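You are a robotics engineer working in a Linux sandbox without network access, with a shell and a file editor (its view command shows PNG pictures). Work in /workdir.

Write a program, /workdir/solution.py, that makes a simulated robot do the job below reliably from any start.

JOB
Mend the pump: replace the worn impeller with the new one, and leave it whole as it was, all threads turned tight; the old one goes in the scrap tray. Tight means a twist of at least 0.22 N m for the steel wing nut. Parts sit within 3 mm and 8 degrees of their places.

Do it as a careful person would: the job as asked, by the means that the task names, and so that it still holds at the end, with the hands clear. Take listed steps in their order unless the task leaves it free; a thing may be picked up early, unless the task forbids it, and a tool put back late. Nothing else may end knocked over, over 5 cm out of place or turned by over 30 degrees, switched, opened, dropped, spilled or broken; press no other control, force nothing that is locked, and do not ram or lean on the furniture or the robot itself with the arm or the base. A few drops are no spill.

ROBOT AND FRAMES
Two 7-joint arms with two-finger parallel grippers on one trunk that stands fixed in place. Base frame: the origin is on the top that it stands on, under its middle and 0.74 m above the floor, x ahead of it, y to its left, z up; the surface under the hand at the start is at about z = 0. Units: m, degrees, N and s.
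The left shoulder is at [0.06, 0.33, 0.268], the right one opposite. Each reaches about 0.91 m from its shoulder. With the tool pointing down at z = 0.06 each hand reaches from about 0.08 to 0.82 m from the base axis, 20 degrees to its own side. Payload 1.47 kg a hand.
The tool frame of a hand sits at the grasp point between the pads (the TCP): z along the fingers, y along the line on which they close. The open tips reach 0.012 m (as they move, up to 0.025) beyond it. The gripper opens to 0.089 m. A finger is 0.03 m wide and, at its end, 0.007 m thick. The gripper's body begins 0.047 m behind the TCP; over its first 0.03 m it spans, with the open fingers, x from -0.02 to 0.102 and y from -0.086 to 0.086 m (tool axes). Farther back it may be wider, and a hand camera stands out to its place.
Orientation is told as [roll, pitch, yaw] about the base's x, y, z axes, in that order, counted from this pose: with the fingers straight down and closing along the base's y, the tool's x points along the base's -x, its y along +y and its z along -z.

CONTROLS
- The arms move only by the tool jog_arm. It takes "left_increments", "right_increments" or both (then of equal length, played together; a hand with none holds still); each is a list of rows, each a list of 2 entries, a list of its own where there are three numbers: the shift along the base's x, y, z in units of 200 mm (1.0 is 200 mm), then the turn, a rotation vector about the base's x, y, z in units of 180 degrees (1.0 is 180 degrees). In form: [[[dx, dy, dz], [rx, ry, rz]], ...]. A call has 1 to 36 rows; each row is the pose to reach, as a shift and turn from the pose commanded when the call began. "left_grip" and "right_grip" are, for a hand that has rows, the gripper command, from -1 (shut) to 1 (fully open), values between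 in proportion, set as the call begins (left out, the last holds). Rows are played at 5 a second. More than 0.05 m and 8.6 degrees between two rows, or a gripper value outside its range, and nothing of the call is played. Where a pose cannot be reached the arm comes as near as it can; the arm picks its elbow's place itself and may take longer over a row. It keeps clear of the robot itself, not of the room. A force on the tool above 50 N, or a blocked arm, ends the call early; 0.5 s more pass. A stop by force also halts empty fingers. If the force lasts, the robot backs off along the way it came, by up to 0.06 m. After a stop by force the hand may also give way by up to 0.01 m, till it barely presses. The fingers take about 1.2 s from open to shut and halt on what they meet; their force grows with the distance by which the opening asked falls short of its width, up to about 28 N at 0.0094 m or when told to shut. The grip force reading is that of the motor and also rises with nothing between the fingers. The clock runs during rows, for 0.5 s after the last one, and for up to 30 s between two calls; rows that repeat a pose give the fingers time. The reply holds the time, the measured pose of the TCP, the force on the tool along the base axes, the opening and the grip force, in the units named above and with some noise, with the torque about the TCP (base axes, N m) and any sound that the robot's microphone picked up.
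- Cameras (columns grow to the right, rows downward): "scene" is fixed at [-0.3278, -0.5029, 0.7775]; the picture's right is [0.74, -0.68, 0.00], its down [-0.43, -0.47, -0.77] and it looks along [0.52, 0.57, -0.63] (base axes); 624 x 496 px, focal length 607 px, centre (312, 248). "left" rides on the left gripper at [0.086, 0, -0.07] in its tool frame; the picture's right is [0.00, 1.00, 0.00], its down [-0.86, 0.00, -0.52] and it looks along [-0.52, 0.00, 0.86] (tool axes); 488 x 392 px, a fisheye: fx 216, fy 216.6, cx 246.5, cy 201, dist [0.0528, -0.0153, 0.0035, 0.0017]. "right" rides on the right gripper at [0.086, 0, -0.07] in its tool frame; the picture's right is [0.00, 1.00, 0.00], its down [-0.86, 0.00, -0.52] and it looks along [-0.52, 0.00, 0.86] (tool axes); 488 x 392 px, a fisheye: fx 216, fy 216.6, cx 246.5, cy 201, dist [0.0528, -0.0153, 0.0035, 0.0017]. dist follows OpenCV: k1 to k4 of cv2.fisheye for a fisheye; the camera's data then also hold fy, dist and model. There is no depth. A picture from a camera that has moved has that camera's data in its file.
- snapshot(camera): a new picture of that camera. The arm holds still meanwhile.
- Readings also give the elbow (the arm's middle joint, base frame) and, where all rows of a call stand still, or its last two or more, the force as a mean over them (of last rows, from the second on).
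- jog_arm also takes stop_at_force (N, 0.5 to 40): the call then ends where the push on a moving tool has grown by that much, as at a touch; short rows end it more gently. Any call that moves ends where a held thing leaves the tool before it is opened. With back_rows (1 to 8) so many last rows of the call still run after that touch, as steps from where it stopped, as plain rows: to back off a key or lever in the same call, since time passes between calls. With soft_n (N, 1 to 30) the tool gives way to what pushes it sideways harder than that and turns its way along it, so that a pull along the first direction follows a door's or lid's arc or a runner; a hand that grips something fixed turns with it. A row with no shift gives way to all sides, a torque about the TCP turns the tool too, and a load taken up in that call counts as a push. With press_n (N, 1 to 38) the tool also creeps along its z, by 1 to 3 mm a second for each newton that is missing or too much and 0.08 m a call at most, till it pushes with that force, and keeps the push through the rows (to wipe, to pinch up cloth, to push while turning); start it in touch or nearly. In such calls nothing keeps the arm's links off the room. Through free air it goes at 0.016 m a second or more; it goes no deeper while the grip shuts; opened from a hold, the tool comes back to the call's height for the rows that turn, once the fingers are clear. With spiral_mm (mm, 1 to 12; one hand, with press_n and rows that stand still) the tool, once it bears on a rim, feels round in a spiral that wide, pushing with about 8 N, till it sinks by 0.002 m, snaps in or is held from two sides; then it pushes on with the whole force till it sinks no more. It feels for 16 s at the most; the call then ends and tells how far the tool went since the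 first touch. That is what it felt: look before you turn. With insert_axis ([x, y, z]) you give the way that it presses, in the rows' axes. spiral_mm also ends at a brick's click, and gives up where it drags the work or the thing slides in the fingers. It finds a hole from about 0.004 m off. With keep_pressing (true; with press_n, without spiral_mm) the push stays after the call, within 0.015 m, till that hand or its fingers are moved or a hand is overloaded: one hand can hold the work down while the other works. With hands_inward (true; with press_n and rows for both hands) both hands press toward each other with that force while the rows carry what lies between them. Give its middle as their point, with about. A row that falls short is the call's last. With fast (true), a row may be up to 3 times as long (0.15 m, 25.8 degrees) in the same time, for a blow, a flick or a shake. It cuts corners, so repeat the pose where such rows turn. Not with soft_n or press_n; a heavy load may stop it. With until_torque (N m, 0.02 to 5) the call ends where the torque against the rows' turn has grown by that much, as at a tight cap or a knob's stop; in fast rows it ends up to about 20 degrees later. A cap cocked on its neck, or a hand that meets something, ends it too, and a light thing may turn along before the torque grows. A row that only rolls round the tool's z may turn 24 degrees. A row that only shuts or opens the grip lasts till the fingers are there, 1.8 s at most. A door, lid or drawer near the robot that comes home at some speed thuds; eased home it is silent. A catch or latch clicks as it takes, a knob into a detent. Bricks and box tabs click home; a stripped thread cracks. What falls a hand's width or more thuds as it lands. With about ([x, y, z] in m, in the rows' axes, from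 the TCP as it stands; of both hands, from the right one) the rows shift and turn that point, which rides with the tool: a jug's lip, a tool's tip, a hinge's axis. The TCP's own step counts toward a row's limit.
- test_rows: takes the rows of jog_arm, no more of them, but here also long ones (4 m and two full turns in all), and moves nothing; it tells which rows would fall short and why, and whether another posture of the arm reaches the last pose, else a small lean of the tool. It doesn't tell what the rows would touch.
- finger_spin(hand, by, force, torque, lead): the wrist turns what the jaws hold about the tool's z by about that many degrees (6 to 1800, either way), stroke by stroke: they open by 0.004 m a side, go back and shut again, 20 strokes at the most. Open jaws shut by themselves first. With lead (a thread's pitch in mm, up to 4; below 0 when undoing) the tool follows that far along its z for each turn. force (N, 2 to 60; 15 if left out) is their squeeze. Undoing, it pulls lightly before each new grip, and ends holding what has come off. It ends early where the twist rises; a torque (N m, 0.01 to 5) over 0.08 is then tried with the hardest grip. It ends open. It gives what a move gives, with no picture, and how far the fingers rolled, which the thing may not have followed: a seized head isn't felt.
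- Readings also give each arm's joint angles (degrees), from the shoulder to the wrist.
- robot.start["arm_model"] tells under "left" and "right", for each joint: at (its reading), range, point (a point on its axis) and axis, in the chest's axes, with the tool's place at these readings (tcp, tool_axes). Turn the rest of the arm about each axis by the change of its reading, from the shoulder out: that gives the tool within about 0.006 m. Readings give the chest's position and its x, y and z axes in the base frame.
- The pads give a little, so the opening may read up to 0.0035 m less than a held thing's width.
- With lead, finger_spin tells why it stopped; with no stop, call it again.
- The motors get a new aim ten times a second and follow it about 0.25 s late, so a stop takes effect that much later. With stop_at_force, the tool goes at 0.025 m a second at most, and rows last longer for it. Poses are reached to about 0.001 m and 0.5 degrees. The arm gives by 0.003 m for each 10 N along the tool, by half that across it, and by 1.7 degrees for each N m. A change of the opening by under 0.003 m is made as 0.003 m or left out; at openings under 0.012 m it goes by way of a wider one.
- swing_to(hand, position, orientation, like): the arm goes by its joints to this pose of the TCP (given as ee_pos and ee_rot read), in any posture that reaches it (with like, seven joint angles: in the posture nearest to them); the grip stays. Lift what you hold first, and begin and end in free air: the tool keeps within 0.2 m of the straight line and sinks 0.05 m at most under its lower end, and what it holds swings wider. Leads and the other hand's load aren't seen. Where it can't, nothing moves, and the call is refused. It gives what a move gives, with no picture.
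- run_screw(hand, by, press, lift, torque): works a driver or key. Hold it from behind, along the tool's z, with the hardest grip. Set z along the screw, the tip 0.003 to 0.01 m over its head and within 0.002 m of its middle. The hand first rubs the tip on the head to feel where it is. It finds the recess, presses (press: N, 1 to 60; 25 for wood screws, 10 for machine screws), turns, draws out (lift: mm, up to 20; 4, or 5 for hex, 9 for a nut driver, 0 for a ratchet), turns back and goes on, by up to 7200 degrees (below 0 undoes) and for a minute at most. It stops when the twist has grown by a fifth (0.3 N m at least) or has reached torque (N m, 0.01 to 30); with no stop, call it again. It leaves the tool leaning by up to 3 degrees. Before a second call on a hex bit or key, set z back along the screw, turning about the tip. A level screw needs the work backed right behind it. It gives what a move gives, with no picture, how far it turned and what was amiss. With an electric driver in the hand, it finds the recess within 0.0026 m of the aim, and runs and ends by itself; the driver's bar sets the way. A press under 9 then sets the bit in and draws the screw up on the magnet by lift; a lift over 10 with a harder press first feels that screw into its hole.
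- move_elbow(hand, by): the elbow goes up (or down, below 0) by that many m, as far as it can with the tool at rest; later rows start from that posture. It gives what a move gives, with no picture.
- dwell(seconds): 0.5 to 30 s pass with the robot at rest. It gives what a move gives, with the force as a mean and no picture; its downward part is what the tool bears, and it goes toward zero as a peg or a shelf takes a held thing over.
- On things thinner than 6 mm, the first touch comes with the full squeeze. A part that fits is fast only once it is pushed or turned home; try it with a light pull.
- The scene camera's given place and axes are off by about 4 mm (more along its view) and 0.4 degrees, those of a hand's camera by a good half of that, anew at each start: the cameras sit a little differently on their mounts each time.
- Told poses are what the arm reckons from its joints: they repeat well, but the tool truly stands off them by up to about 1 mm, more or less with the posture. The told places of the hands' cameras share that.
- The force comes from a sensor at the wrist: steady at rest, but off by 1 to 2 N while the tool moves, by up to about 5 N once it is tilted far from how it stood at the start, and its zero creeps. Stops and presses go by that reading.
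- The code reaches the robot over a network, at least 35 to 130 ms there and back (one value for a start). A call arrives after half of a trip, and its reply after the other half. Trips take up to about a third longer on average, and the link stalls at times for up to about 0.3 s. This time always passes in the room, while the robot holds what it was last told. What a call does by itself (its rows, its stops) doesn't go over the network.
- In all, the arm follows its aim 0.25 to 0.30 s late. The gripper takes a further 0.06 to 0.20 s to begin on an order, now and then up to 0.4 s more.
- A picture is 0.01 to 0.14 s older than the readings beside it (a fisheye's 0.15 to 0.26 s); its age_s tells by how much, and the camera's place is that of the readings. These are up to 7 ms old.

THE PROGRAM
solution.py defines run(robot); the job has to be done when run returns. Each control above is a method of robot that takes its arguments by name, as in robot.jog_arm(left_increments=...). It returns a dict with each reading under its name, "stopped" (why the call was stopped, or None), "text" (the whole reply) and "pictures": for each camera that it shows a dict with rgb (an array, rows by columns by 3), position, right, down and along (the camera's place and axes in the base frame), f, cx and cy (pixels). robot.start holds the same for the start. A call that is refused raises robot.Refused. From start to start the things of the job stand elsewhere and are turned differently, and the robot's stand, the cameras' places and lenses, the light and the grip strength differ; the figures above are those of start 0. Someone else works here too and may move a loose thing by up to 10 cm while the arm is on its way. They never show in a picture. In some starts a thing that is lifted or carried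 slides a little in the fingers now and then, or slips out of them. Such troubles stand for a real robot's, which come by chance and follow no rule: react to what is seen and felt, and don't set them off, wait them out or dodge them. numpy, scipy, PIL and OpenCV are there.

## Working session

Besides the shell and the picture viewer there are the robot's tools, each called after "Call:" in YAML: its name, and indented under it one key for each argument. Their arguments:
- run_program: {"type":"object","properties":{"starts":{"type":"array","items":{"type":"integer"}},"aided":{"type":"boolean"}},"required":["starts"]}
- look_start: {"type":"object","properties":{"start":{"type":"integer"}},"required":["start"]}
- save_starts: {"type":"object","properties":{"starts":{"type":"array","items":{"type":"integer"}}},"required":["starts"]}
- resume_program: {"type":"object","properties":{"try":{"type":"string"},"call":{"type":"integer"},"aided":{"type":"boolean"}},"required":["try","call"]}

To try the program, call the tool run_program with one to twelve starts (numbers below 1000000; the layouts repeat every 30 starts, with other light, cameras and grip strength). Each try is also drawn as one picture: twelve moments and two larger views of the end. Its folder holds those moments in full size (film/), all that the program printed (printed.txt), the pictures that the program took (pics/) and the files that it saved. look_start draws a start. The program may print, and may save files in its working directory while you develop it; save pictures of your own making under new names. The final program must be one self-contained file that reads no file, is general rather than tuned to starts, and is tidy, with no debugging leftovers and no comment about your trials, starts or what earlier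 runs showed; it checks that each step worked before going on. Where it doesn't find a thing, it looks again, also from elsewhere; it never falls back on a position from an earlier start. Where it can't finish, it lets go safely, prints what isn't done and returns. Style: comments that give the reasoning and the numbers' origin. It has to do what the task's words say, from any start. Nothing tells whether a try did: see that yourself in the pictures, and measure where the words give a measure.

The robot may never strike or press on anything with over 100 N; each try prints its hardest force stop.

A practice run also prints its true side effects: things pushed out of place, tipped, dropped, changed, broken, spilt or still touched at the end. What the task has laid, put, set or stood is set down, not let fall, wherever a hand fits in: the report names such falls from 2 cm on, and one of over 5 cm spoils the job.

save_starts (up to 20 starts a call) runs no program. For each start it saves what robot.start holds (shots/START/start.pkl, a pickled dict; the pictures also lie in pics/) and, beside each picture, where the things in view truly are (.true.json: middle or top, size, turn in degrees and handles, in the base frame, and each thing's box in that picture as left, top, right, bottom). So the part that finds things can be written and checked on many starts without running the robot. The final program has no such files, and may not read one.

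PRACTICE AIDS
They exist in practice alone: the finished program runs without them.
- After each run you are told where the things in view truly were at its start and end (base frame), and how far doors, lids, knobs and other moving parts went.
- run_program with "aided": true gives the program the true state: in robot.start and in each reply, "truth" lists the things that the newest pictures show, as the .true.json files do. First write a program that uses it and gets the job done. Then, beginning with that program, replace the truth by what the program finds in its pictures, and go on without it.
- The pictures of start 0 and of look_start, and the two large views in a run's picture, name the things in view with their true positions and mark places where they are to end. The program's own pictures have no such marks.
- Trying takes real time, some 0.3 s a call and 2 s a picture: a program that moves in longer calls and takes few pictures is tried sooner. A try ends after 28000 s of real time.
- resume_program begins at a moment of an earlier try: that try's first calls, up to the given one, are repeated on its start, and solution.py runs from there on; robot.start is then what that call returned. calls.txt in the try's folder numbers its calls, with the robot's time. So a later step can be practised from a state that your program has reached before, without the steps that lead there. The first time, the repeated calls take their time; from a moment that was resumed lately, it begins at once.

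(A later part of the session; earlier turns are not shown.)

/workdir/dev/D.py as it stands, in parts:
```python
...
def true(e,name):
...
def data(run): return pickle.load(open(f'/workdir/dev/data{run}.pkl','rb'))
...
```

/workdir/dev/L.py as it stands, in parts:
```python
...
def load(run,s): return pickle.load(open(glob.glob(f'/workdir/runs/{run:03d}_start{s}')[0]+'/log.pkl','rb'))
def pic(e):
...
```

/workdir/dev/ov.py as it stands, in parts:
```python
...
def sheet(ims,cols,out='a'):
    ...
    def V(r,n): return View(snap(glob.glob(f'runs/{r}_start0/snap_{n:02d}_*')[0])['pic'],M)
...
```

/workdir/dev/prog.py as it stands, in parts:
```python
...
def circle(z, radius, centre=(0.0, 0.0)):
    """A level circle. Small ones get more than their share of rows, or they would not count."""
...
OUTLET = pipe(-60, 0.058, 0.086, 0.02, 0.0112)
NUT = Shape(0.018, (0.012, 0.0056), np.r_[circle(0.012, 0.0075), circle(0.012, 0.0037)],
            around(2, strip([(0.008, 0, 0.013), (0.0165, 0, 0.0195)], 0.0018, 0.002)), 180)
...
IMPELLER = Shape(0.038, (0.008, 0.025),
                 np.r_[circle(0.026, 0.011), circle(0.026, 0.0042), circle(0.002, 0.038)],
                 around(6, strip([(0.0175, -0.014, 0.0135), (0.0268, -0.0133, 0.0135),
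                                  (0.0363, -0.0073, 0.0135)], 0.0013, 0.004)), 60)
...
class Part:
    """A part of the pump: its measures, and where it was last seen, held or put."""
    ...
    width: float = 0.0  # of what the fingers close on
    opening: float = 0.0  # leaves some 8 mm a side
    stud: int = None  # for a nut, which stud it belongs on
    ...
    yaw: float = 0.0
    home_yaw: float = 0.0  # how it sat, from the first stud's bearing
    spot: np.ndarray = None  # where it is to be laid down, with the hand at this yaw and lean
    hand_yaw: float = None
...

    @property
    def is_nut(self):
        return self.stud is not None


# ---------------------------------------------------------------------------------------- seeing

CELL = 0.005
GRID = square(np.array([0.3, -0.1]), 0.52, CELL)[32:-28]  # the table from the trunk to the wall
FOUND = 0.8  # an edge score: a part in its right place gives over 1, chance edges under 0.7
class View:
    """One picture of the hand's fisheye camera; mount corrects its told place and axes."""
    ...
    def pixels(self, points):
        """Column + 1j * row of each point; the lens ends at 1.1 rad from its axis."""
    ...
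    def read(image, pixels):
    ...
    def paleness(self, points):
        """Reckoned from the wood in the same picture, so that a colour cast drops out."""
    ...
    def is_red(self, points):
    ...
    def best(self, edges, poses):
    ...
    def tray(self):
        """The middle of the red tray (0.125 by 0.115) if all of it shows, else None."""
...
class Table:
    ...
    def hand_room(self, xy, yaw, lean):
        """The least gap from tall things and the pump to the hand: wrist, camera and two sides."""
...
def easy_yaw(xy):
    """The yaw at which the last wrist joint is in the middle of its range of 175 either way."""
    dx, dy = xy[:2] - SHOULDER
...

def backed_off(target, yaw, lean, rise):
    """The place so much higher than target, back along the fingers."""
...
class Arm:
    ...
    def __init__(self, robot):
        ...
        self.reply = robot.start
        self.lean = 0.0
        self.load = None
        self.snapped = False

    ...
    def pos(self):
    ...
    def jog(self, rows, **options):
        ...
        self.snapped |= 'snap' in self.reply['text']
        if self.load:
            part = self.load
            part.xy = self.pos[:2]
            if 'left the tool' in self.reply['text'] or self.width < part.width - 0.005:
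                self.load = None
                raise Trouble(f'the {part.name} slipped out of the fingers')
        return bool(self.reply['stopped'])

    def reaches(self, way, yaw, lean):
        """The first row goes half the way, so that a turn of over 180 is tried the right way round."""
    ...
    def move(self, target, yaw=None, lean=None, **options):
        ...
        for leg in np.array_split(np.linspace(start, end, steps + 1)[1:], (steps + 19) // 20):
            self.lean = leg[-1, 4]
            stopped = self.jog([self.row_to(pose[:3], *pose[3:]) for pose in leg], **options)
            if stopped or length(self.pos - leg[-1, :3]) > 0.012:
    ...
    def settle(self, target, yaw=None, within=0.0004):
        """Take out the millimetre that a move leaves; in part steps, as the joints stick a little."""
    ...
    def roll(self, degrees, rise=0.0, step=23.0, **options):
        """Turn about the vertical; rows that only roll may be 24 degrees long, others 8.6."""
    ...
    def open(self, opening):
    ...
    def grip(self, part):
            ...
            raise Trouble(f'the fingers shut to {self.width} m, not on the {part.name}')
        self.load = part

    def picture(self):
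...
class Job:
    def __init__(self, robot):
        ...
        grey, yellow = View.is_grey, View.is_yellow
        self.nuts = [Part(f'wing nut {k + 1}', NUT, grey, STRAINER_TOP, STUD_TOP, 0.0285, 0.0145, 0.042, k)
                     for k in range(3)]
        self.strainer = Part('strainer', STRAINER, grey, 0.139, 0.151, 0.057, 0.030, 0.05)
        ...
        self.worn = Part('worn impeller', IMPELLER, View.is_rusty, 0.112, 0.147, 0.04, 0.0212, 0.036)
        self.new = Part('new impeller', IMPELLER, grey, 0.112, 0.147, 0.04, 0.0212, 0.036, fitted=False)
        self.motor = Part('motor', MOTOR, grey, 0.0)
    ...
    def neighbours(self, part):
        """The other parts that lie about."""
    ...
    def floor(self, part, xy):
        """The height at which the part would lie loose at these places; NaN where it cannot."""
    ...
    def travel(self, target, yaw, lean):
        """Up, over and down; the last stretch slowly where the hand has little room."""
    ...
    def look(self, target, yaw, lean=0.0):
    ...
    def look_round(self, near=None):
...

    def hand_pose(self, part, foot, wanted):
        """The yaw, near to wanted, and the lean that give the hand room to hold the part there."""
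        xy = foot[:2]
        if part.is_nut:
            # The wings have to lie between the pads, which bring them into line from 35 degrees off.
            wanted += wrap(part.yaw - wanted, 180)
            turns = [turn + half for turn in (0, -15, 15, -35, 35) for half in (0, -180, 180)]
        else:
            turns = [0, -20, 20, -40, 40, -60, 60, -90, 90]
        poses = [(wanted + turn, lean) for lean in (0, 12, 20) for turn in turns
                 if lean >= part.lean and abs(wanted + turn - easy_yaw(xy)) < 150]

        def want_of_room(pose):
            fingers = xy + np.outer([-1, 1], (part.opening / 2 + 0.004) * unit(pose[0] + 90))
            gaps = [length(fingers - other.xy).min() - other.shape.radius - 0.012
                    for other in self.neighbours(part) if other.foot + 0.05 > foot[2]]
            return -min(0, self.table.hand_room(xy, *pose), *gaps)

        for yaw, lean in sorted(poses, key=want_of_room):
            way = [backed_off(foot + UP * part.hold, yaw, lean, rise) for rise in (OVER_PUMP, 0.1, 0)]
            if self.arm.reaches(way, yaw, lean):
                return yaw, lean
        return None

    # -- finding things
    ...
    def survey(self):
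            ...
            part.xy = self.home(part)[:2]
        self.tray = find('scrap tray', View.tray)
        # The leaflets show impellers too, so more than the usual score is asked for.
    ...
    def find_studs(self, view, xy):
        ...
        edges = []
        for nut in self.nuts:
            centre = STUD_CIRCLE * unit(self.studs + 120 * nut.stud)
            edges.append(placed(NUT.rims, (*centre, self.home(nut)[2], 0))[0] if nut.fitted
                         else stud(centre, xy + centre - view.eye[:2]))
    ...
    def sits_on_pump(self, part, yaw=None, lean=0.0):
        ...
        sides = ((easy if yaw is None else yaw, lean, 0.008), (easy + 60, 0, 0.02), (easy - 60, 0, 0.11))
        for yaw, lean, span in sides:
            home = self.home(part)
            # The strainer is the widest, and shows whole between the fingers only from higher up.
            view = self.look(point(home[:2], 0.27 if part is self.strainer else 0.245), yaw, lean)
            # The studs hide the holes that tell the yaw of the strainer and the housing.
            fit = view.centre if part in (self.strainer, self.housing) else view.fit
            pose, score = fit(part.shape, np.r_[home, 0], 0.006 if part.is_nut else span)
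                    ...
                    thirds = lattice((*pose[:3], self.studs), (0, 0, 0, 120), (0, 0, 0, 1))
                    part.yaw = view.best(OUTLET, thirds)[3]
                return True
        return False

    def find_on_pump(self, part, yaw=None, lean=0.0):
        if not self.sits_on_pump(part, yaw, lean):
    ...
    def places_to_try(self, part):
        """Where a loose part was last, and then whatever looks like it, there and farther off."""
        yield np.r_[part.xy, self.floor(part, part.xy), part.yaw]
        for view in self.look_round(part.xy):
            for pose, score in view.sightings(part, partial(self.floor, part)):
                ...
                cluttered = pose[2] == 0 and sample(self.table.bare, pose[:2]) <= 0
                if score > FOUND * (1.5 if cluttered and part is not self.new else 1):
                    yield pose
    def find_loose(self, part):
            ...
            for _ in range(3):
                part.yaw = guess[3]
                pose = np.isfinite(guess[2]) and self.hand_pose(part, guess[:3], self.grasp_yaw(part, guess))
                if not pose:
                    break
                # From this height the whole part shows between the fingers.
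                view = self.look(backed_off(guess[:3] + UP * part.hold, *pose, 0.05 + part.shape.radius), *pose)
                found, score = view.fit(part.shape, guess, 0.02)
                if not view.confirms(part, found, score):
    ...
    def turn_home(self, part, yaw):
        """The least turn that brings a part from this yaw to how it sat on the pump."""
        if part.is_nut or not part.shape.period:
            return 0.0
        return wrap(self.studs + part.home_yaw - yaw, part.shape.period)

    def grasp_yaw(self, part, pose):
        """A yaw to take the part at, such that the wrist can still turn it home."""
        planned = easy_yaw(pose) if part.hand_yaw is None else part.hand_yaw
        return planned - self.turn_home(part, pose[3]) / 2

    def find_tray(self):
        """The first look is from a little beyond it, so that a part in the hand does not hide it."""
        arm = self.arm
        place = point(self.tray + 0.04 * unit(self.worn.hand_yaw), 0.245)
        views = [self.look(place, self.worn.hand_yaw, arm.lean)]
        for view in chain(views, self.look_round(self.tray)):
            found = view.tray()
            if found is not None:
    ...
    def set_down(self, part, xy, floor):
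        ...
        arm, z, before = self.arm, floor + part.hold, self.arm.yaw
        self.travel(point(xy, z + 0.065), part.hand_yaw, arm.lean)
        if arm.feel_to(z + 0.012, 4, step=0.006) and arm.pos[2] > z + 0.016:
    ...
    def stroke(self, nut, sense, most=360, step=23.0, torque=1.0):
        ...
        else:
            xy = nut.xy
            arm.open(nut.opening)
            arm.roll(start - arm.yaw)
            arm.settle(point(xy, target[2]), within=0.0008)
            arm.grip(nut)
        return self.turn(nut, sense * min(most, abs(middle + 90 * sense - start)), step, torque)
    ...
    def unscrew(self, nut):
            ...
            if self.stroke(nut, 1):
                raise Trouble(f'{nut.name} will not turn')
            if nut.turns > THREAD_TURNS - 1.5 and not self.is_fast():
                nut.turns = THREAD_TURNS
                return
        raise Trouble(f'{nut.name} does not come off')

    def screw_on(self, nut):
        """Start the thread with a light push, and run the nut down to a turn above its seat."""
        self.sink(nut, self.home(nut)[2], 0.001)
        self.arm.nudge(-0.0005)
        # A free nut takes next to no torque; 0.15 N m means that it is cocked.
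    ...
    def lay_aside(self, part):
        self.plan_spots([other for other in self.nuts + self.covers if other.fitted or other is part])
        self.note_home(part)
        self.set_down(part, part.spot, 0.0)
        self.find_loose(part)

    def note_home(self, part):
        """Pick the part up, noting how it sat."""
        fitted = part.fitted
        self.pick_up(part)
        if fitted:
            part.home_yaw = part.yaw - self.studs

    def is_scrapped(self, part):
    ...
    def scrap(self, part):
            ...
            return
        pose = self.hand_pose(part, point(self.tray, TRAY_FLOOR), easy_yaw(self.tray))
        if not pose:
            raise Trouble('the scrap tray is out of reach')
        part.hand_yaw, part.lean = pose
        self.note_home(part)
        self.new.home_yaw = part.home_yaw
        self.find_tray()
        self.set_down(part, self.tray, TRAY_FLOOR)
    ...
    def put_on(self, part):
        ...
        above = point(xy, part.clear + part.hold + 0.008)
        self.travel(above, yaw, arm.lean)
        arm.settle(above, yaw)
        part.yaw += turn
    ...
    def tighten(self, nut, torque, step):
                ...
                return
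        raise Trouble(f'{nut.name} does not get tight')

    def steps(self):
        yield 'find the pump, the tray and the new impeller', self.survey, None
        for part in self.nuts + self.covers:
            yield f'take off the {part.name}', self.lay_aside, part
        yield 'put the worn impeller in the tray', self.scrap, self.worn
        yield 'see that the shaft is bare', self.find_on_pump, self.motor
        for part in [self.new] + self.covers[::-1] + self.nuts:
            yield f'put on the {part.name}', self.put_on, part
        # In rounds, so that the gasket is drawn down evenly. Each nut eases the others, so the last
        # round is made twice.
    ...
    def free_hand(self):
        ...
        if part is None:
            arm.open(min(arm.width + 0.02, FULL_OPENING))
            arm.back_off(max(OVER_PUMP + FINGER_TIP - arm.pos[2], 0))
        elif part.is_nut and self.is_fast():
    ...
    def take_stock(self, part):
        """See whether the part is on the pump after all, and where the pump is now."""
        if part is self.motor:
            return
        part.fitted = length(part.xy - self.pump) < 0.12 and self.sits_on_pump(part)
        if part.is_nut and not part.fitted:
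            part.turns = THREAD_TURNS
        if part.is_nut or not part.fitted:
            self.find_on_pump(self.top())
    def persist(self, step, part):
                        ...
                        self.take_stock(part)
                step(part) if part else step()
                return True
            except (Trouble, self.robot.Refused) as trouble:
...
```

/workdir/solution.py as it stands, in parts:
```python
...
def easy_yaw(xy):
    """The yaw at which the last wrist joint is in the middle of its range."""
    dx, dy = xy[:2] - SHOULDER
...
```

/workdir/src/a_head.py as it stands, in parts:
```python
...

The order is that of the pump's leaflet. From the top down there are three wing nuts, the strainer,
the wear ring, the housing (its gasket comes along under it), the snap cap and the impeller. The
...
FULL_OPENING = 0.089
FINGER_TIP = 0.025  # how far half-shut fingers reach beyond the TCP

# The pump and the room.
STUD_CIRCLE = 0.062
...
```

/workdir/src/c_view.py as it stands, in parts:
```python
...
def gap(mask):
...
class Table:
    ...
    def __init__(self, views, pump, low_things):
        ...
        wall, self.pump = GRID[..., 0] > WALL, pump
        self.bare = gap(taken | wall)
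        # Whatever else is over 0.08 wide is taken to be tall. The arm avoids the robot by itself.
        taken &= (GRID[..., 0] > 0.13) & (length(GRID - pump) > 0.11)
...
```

```bash
cd /workdir && python3 - <<'E'
def sub(f,pairs):
    s=open(f).read()
    for a,b in pairs:
        assert s.count(a)==1,(f,s.count(a),a)
        s=s.replace(a,b)
    open(f,'w').write(s)
sub('src/b_shape.py',[("    home_yaw: float = 0.0  # how it sat, from the first stud's bearing\n","    home_yaw: float = None  # how it sat at first, from the first stud's bearing\n"),
("    opening: float = 0.0  # leaves","    opening: float = FULL_OPENING  # leaves")])
sub('src/d_arm.py',[("        self.lean = 0.0\n        self.load = None\n","        self.opening = FULL_OPENING\n        self.load = None\n"),
('''    @property
    def width(self):''','''    @property
    def lean(self):
        """Leans come in steps of 4 degrees, which keeps the reading's noise out."""
        return -4.0 * round(self.reply['right_ee_rot'][1] / 4)

    @property
    def width(self):'''),
('''        if self.load:
            part = self.load
            part.xy = self.pos[:2]
            if 'left the tool' in self.reply['text'] or self.width < part.width - 0.005:
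                self.load = None
                raise Trouble(f'the {part.name} slipped out of the fingers')
''','''        part = self.load
        if part and not part.fitted:
            part.xy = self.pos[:2]
        if part and ('left the tool' in self.reply['text'] or self.width < part.width - 0.005):
            self.load = None
            raise Trouble(f'the {part.name} slipped out of the fingers')
'''),
("            self.lean = leg[-1, 4]\n",""),
("        self.load = None\n        if abs(self.width - opening)","        self.load, self.opening = None, opening\n        if abs(self.width - opening)"),
("        self.load = part\n","        self.load, part.lean = part, self.lean\n"),
])
sub('src/e_job.py',[
('''    def hand_pose(self, part, foot, wanted):
        """The yaw, near to wanted, and the lean that give the hand room to hold the part there."""
        xy = foot[:2]
        if part.is_nut:
            # The wings have to lie between the pads, which bring them into line from 35 degrees off.
            wanted += wrap(part.yaw - wanted, 180)
            turns = [turn + half for turn in (0, -15, 15, -35, 35) for half in (0, -180, 180)]
        else:
            turns = [0, -20, 20, -40, 40, -60, 60, -90, 90]
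        poses = [(wanted + turn, lean) for lean in (0, 12, 20) for turn in turns
                 if lean >= part.lean and abs(wanted + turn - easy_yaw(xy)) < 150]

        def want_of_room(pose):
            fingers = xy + np.outer([-1, 1], (part.opening / 2 + 0.004) * unit(pose[0] + 90))
            gaps = [length(fingers - other.xy).min() - other.shape.radius - 0.012
                    for other in self.neighbours(part) if other.foot + 0.05 > foot[2]]
            return -min(0, self.table.hand_room(xy, *pose), *gaps)

        for yaw, lean in sorted(poses, key=want_of_room):
            way = [backed_off(foot + UP * part.hold, yaw, lean, rise) for rise in (OVER_PUMP, 0.1, 0)]
            if self.arm.reaches(way, yaw, lean):
                return yaw, lean
        return None
''','''    def hand_pose(self, part, pose):
        """A yaw and lean that give the hand room to hold the part in this pose; None if out of reach."""
        xy, turn_home = pose[:2], self.turn_home(part, pose[3])
        wanted = (easy_yaw(xy) if part.hand_yaw is None else part.hand_yaw) - turn_home / 2
        if part.is_nut:
            # The wings have to lie between the pads, which bring them into line from 35 degrees off.
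            wanted += wrap(pose[3] - wanted, 180)
            yaws = [wanted + turn + half for turn in (0, -15, 15, -35, 35) for half in (0, -180, 180)]
        else:
            yaws = [wanted + turn for turn in (0, -20, 20, -40, 40, -60, 60, -90, 90)
                    if abs(wanted + turn + turn_home - easy_yaw(self.pump)) < MOST_TWIST]
        options = [(yaw, lean) for lean in (0, 12, 20) for yaw in yaws
                   if lean >= part.lean and abs(yaw - easy_yaw(xy)) < MOST_TWIST]

        def want_of_room(option):
            fingers = xy + np.outer([-1, 1], (part.opening / 2 + 0.004) * unit(option[0] + 90))
            gaps = [length(fingers - other.xy).min() - other.shape.radius - 0.012
                    for other in self.neighbours(part)]
            # A leaning finger dips at one corner; only the impellers' high hubs leave room for that.
            dip = 0 if part.shape is IMPELLER else option[1] / 400
            return dip - min(0, self.table.hand_room(xy, *option), *gaps)

        for yaw, lean in sorted(options, key=want_of_room):
            target = pose[:3] + UP * part.hold
            way = [backed_off(target, yaw, lean, rise) for rise in (OVER_PUMP, 0.1, 0)]
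            if self.arm.reaches(way, yaw, lean):
                return yaw, lean
        return None
'''),
('''        for yaw, lean, span in sides:
            home = self.home(part)
            # The strainer is the widest, and shows whole between the fingers only from higher up.
            view = self.look(point(home[:2], 0.27 if part is self.strainer else 0.245), yaw, lean)
''','''        home = self.home(part)
        self.arm.open(part.opening)
        for yaw, lean, span in sides:
            view = self.look(point(home[:2], 0.26), yaw, lean)
'''),
('''                    part.yaw = view.best(OUTLET, thirds)[3]
''','''                    part.yaw = view.best(OUTLET, thirds)[3]
                if part.home_yaw is None:
                    part.home_yaw = part.yaw - self.studs
'''),
('''        yield np.r_[part.xy, self.floor(part, part.xy), part.yaw]
''','''        last = np.r_[part.xy, self.floor(part, part.xy), part.yaw]
        if np.isfinite(last[2]):
            yield last
'''),
("if score > FOUND * (1.5 if cluttered and part is not self.new else 1):","if score > FOUND * (1.5 if cluttered and part.shape.radius < 0.02 else 1):"),
('''                part.yaw = guess[3]
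                pose = np.isfinite(guess[2]) and self.hand_pose(part, guess[:3], self.grasp_yaw(part, guess))
                if not pose:
                    break
                # From this height the whole part shows between the fingers.
                view = self.look(backed_off(guess[:3] + UP * part.hold, *pose, 0.05 + part.shape.radius), *pose)
''','''                hand = self.hand_pose(part, guess)
                if not hand:
                    break
                # From this height the whole part shows between the fingers.
                rise = 0.05 + part.shape.radius
                view = self.look(backed_off(guess[:3] + UP * part.hold, *hand, rise), *hand)
'''),
('''        if part.is_nut or not part.shape.period:
            return 0.0
        return wrap(self.studs + part.home_yaw - yaw, part.shape.period)

    def grasp_yaw(self, part, pose):
        """A yaw to take the part at, such that the wrist can still turn it home."""
        planned = easy_yaw(pose) if part.hand_yaw is None else part.hand_yaw
        return planned - self.turn_home(part, pose[3]) / 2

    def find_tray(self):
        """The first look is from a little beyond it, so that a part in the hand does not hide it."""
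        arm = self.arm
        place = point(self.tray + 0.04 * unit(self.worn.hand_yaw), 0.245)
        views = [self.look(place, self.worn.hand_yaw, arm.lean)]
        for view in chain(views, self.look_round(self.tray)):
''','''        if part.is_nut or part is self.worn or not part.shape.period:
            return 0.0
        home_yaw = (self.worn if part is self.new else part).home_yaw
        return wrap(self.studs + home_yaw - yaw, part.shape.period)

    def find_tray(self):
        above = self.look(point(self.tray, 0.28), self.worn.hand_yaw, self.worn.lean)
        for view in chain([above], self.look_round(self.tray)):
'''),
("self.travel(point(xy, z + 0.065), part.hand_yaw, arm.lean)","self.travel(point(xy, z + 0.065), part.hand_yaw, part.lean)"),
('''            xy = nut.xy
            arm.open(nut.opening)
            arm.roll(start - arm.yaw)
            arm.settle(point(xy, target[2]), within=0.0008)
''','''            arm.open(nut.opening)
            arm.roll(start - arm.yaw)
            arm.settle(target, within=0.0008)
'''),
('''        self.sink(nut, self.home(nut)[2], 0.001)
''','''        nut.turns = THREAD_TURNS
        self.sink(nut, self.home(nut)[2], 0.001)
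'''),
('''            nut.turns = THREAD_TURNS
            return False
        while''','''            return False
        nut.fitted = True
        while'''),
('''        self.note_home(part)
        self.set_down(part, part.spot, 0.0)
        self.find_loose(part)

    def note_home(self, part):
        """Pick the part up, noting how it sat."""
        fitted = part.fitted
        self.pick_up(part)
        if fitted:
            part.home_yaw = part.yaw - self.studs
''','''        self.pick_up(part)
        self.set_down(part, part.spot, 0.0)
        self.find_loose(part)
'''),
('''        pose = self.hand_pose(part, point(self.tray, TRAY_FLOOR), easy_yaw(self.tray))
        if not pose:
            raise Trouble('the scrap tray is out of reach')
        part.hand_yaw, part.lean = pose
        self.note_home(part)
        self.new.home_yaw = part.home_yaw
''','''        hand = self.hand_pose(part, np.r_[self.tray, TRAY_FLOOR, 0])
        if not hand:
            raise Trouble('the scrap tray is out of reach')
        part.hand_yaw, part.lean = hand
        self.pick_up(part)
'''),
("        self.travel(above, yaw, arm.lean)\n","        self.travel(above, yaw, part.lean)\n"),
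('''        yield 'find the pump, the tray and the new impeller', self.survey, None
        for part in self.nuts + self.covers:
            yield f'take off the {part.name}', self.lay_aside, part
        yield 'put the worn impeller in the tray', self.scrap, self.worn
        yield 'see that the shaft is bare', self.find_on_pump, self.motor
        for part in [self.new] + self.covers[::-1] + self.nuts:
            yield f'put on the {part.name}', self.put_on, part
''','''        """The job as a list of what to do, the step that does it, and the part that it is done to."""
        yield 'find the pump, the tray and the new impeller', lambda _: self.survey(), None
        for part in self.nuts + self.covers:
            yield f'take off the {part.name}', self.lay_aside, part
        yield 'put the worn impeller in the tray', self.scrap, self.worn
        yield 'see that the shaft is bare', lambda _: self.find_on_pump(self.motor), None
        for part in [self.new] + self.covers[::-1] + self.nuts:
            yield f'put on the {part.name}', self.put_on, part
'''),
('''            for nut in self.nuts:
                yield f'tighten {nut.name} to {torque} N m', partial(self.tighten, torque=torque, step=step), nut
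''','''            tighten = partial(self.tighten, torque=torque, step=step)
            for nut in self.nuts:
                yield f'tighten the {nut.name} to {torque} N m', tighten, nut
'''),
("            arm.open(min(arm.width + 0.02, FULL_OPENING))\n","            arm.open(arm.opening)\n"),
('''        if part is self.motor:
            return
''',''),
('''        if part.is_nut and not part.fitted:
            part.turns = THREAD_TURNS
''',''),
("                step(part) if part else step()\n","                step(part)\n"),
('''        self.nuts = [Part(f'wing nut {k + 1}', NUT, grey, STRAINER_TOP, STUD_TOP, 0.0285, 0.0145, 0.042, k)
                     for k in range(3)]''','''        self.nuts = [Part(f'{nth} wing nut', NUT, grey, STRAINER_TOP, STUD_TOP, 0.0285, 0.0145, 0.042, k)
                     for k, nth in enumerate(('first', 'second', 'third'))]'''),
("f'{nut.name} will not turn'","f'the {nut.name} will not turn'"),("f'{nut.name} does not come off'","f'the {nut.name} does not come off'"),("f'{nut.name} does not get tight'","f'the {nut.name} does not get tight'"),
])
sub('src/a_head.py',[("FINGER_TIP = 0.025  # how far half-shut fingers reach beyond the TCP\n","FINGER_TIP = 0.025  # how far half-shut fingers reach beyond the TCP\nMOST_TWIST = 150  # of the last wrist joint, whose range is 175 either way\n")])
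sub('src/d_arm.py',[("in the middle of its range of 175 either way.","in the middle of its range.")])
E
cat src/[a-e]_*.py > dev/prog.py
cat > dev/s11.py <<'E'
from D import *
import prog as P, time
from prog import *
import ov
np.set_printoptions(precision=2,suppress=True,linewidth=200)
D=data(19); ims=[]
for s,S in D.items():
    class R: start=None
    J=Job(R); it=iter(S[:9])
    J.look=lambda *a:View(pic(next(it)),J.mount)
    t0=time.time(); J.survey(); dt=time.time()-t0
    e=S[4]; tp=true(e,'strainer')[0][0]
    o=[s,(J.pump-tp-e['off'])*1e3,round(J.studs,2),(J.mount-e['mount'])*1e3,(J.tray-true(S[2],'scrap tray')[0][0])*1e3,(J.new.xy-true(S[2],'new impeller')[0][0])*1e3,round(dt,1)]
    for e in S:
        if e['tag']=='tray':
            t=View(pic(e),J.mount).tray(); o+=['tray',None if t is None else (t-true(e,'scrap tray')[0][0])*1e3]
    print(*o)
    J.plan_spots(J.nuts+J.covers)
    im=np.zeros(GRID.shape[:2]+(3,),np.uint8)+200; im[J.table.bare<=0]=(90,90,90); im[J.table.tall==0]=(150,0,0)
    k=2; im=cv2.resize(im,None,fx=k,fy=k,interpolation=0)
    px=lambda p:tuple(((p-GRID[0,0])/CELL*k).astype(int)[::-1].tolist())
    for p in J.nuts+J.covers:
        cv2.circle(im,px(p.spot),int(p.shape.radius/CELL*k),(0,0,255),1); cv2.line(im,px(p.spot),px(p.spot-0.1*unit(p.hand_yaw)),(0,150,0),1)
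    im=np.ascontiguousarray(im[::-1,::-1]); cv2.putText(im,str(s),(5,30),0,0.7,(255,255,0),2); ims.append(im)
ov.sheet(ims,4)
E
python3 dev/s11.py
```

```text
11 [0.24 0.59] -0.46 [ 0.25  0.18 -0.22 -0.48  0.75  0.58] [ 0.1 -3.8] [-1.59  1.74] 11.1 tray [-0.52 -2.13]
12 [0.14 0.27] 0.0 [-0.28  0.51 -0.24 -1.57 -1.24 -0.42] [-1.07 -2.59] [-0.06 -0.2 ] 10.8
13 [0.28 0.27] -0.17 [ 0.26  0.04 -0.11  0.06  0.85  0.36] [-1.5 -1. ] [-0.7   0.97] 12.4 tray [-1.5 -1. ]
14 [0.2  0.32] 0.08 [ 0.46  0.58 -0.51 -1.82  1.78  1.42] [-0.75 -0.75] [-1.24  0.26] 10.2 tray [-2.5 -1. ]
16 [0.33 0.34] 0.25 [ 0.15  1.   -0.34 -3.75  0.44  0.43] [-0.91 -1.97] [-0.17  1.16] 10.5 tray [ 0.75 -2.75]
19 [0.45 0.49] -0.03 [ 0.15  0.75 -0.5  -2.7   0.33  0.51] [-2.5 -3. ] [-2.5   1.35] 9.4 tray [ 0.5 -1.5]
20 [0.2  0.51] -0.11 [ 0.26  0.32 -0.46 -0.64  1.02  0.5 ] [-0.71 -1.52] [-2.44  0.31] 13.0 tray [-1.22  0.53]
22 [0.25 0.49] -0.29 [ 0.27  0.5  -0.52 -1.53  1.02  0.72] [ 0.5 -0.5] [-0.51  3.07] 12.0 tray [ 0.5 -0.5]
26 [0.32 0.56] -0.04 [-0.19  0.83 -0.57 -3.22 -0.95 -0.55] [-0.14 -0.03] [-1.81 -0.05] 10.0
28 [0.18 0.27] 0.08 [ 0.16  0.54 -0.2  -1.86  0.22 -0.05] [ 1.12 -0.42] [0.43 2.45] 10.4 tray [7.  0.5]
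7 [0.3  0.42] -0.29 [-0.18  0.71 -0.41 -2.48 -0.96 -0.45] [ 2.9 -1.2] [1.48 0.67] 11.8
9 [0.38 0.46] 0.1 [ 0.18  0.43 -0.59 -0.81  0.68  0.22] [1.5 3.5] [-1.53  0.88] 10.3 tray [-3.5 -1.5]
```

View /workdir/pics/a.png

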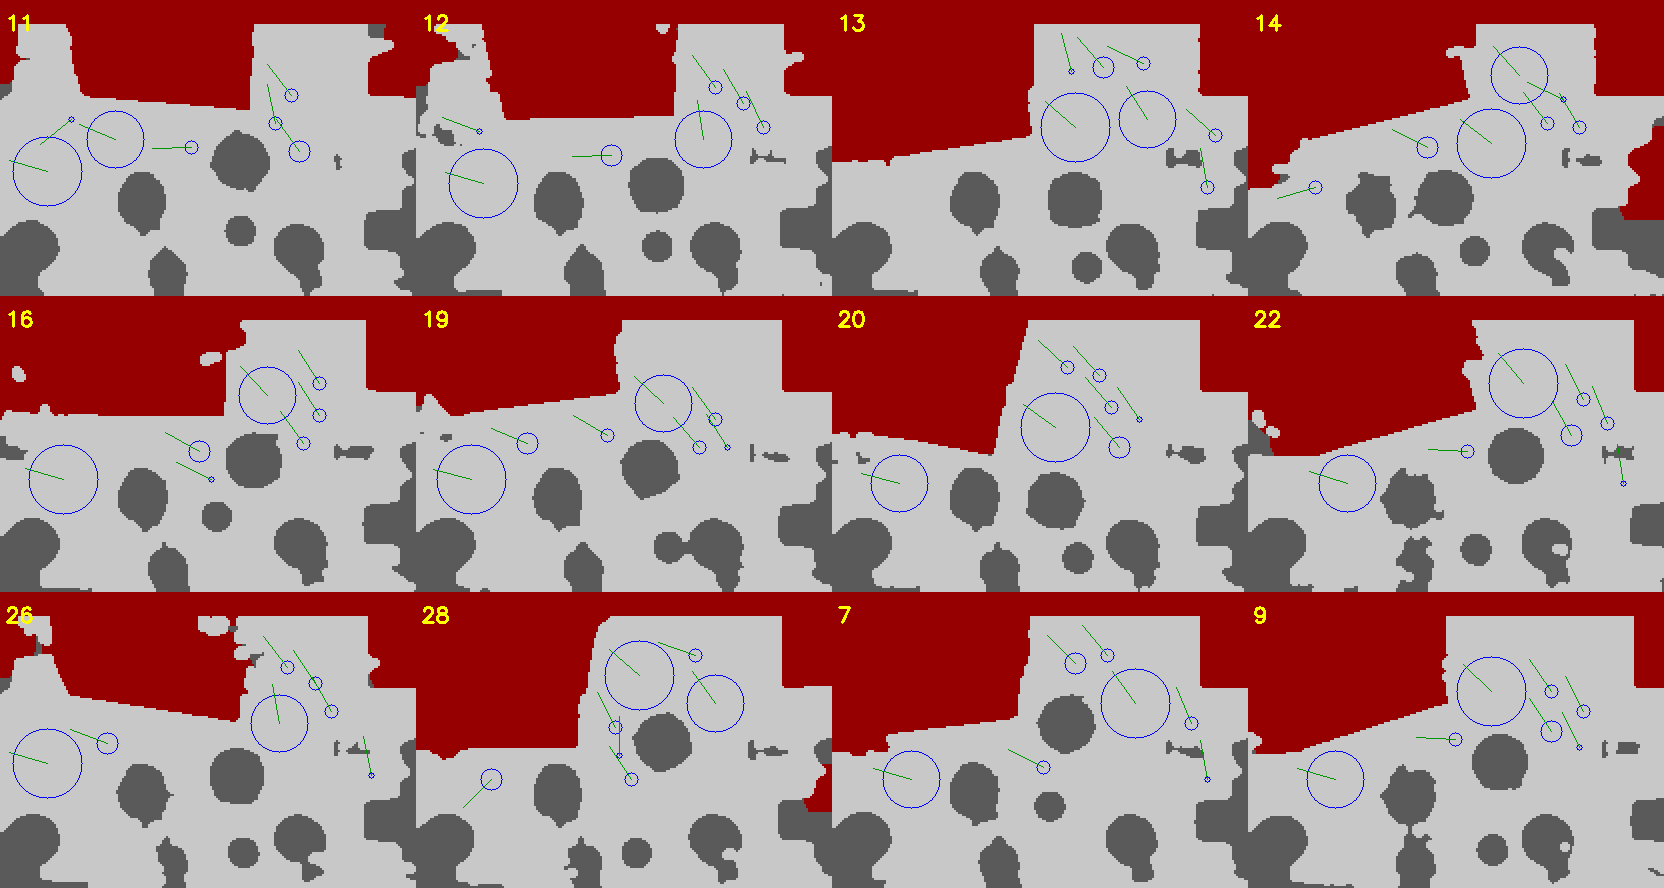

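```bash
cd /workdir && cat > dev/s12.py <<'E'
from D import *
import prog as P, time
from prog import *
import ov
D=data(19); ims=[]; M=pickle.load(open('dev/m19.pkl','rb'))
for s in (11,13,22,28,20,9):
    S=D[s]; V=[View(pic(S[i]),M[s]) for i in(0,1,2,3,4,6,8)]
    pale=np.sort([v.paleness(point(GRID,0)) for v in V],0); wood=(pale[1]<0.08)|(pale[2]<0.18)
    red=np.sum([v.is_red(point(GRID,0.008)) for v in V],0)>=2
    a=np.clip(V[0].read(V[0].rgb,V[0].pixels(point(GRID,0.0))),0,255).astype(np.uint8)
    b=np.dstack([~wood*200]*3).astype(np.uint8); b[red]=(255,0,0)
    im=np.hstack([a[::-1,::-1][:,110:],b[::-1,::-1][:,110:]])
    ims.append(cv2.resize(im,None,fx=3,fy=3,interpolation=0))
ov.sheet(ims,3)
E
python3 dev/s12.py; grep -h -A12 '"slide box"' shots/3/pics/*.true.json | tr -d ' \n' | head -c 400
```

```text
{"time_s":0.0,"things":[{"name":"pumpgasket","centre":[0.175,0.05,0.101],"size":[0.112,0.112,0.003],"yaw":-90.0,"tilt":0,"foot_top_z":[0.1,0.103],"box":[205,-14,258,1]},{"name":"newimpeller","centre":[0.098,-0.216,0.013],"size":[0.076,0.076,0.026],"yaw":-166.0,"tilt":0,"foot_top_z":[0.0,0.026],"box":[82,-44,138,7]},{"name":"pumphousing","centre":[0.184,0.042,0.129],"size":[0.142,0.124,0.052],"yaw"
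```

View /workdir/pics/a.png

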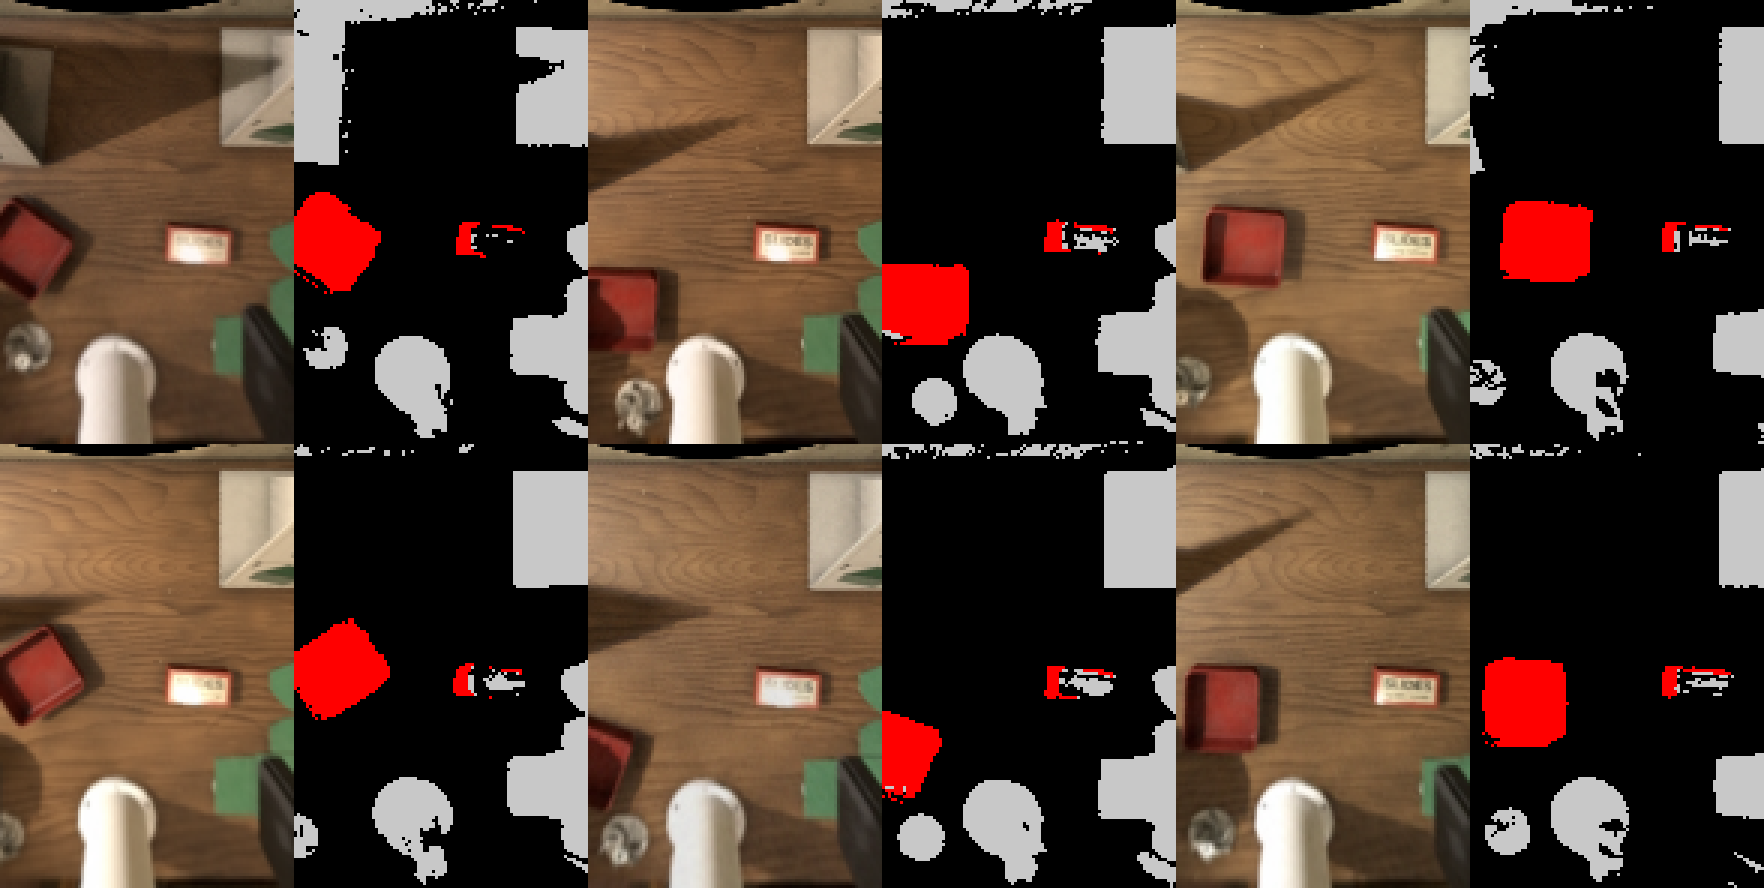

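```bash
cd /workdir && cat > dev/sub.py <<'E'
def sub(f,pairs):
    s=open('/workdir/'+f).read()
    for a,b in pairs:
        assert s.count(a)==1,(f,s.count(a),a)
        s=s.replace(a,b)
    open('/workdir/'+f,'w').write(s)
E
python3 - <<'E'
import sys; sys.path.insert(0,'dev')
from sub import sub
sub('src/c_view.py',[('''        self.bare = gap(taken | wall)
''','''        # A cream label passes for wood too, so whatever a red border encloses is filled in.
        red = np.sum([gap(view.is_red(point(GRID, 0.015))) < 0.008 for view in views], 0) >= 3
        self.bare = gap(taken | wall | (gap(gap(red) > 0.035) > 0.035))
''')])
E
cat src/[a-e]_*.py > dev/prog.py; python3 dev/s11.py >/dev/null
```

```text
(no output)
```

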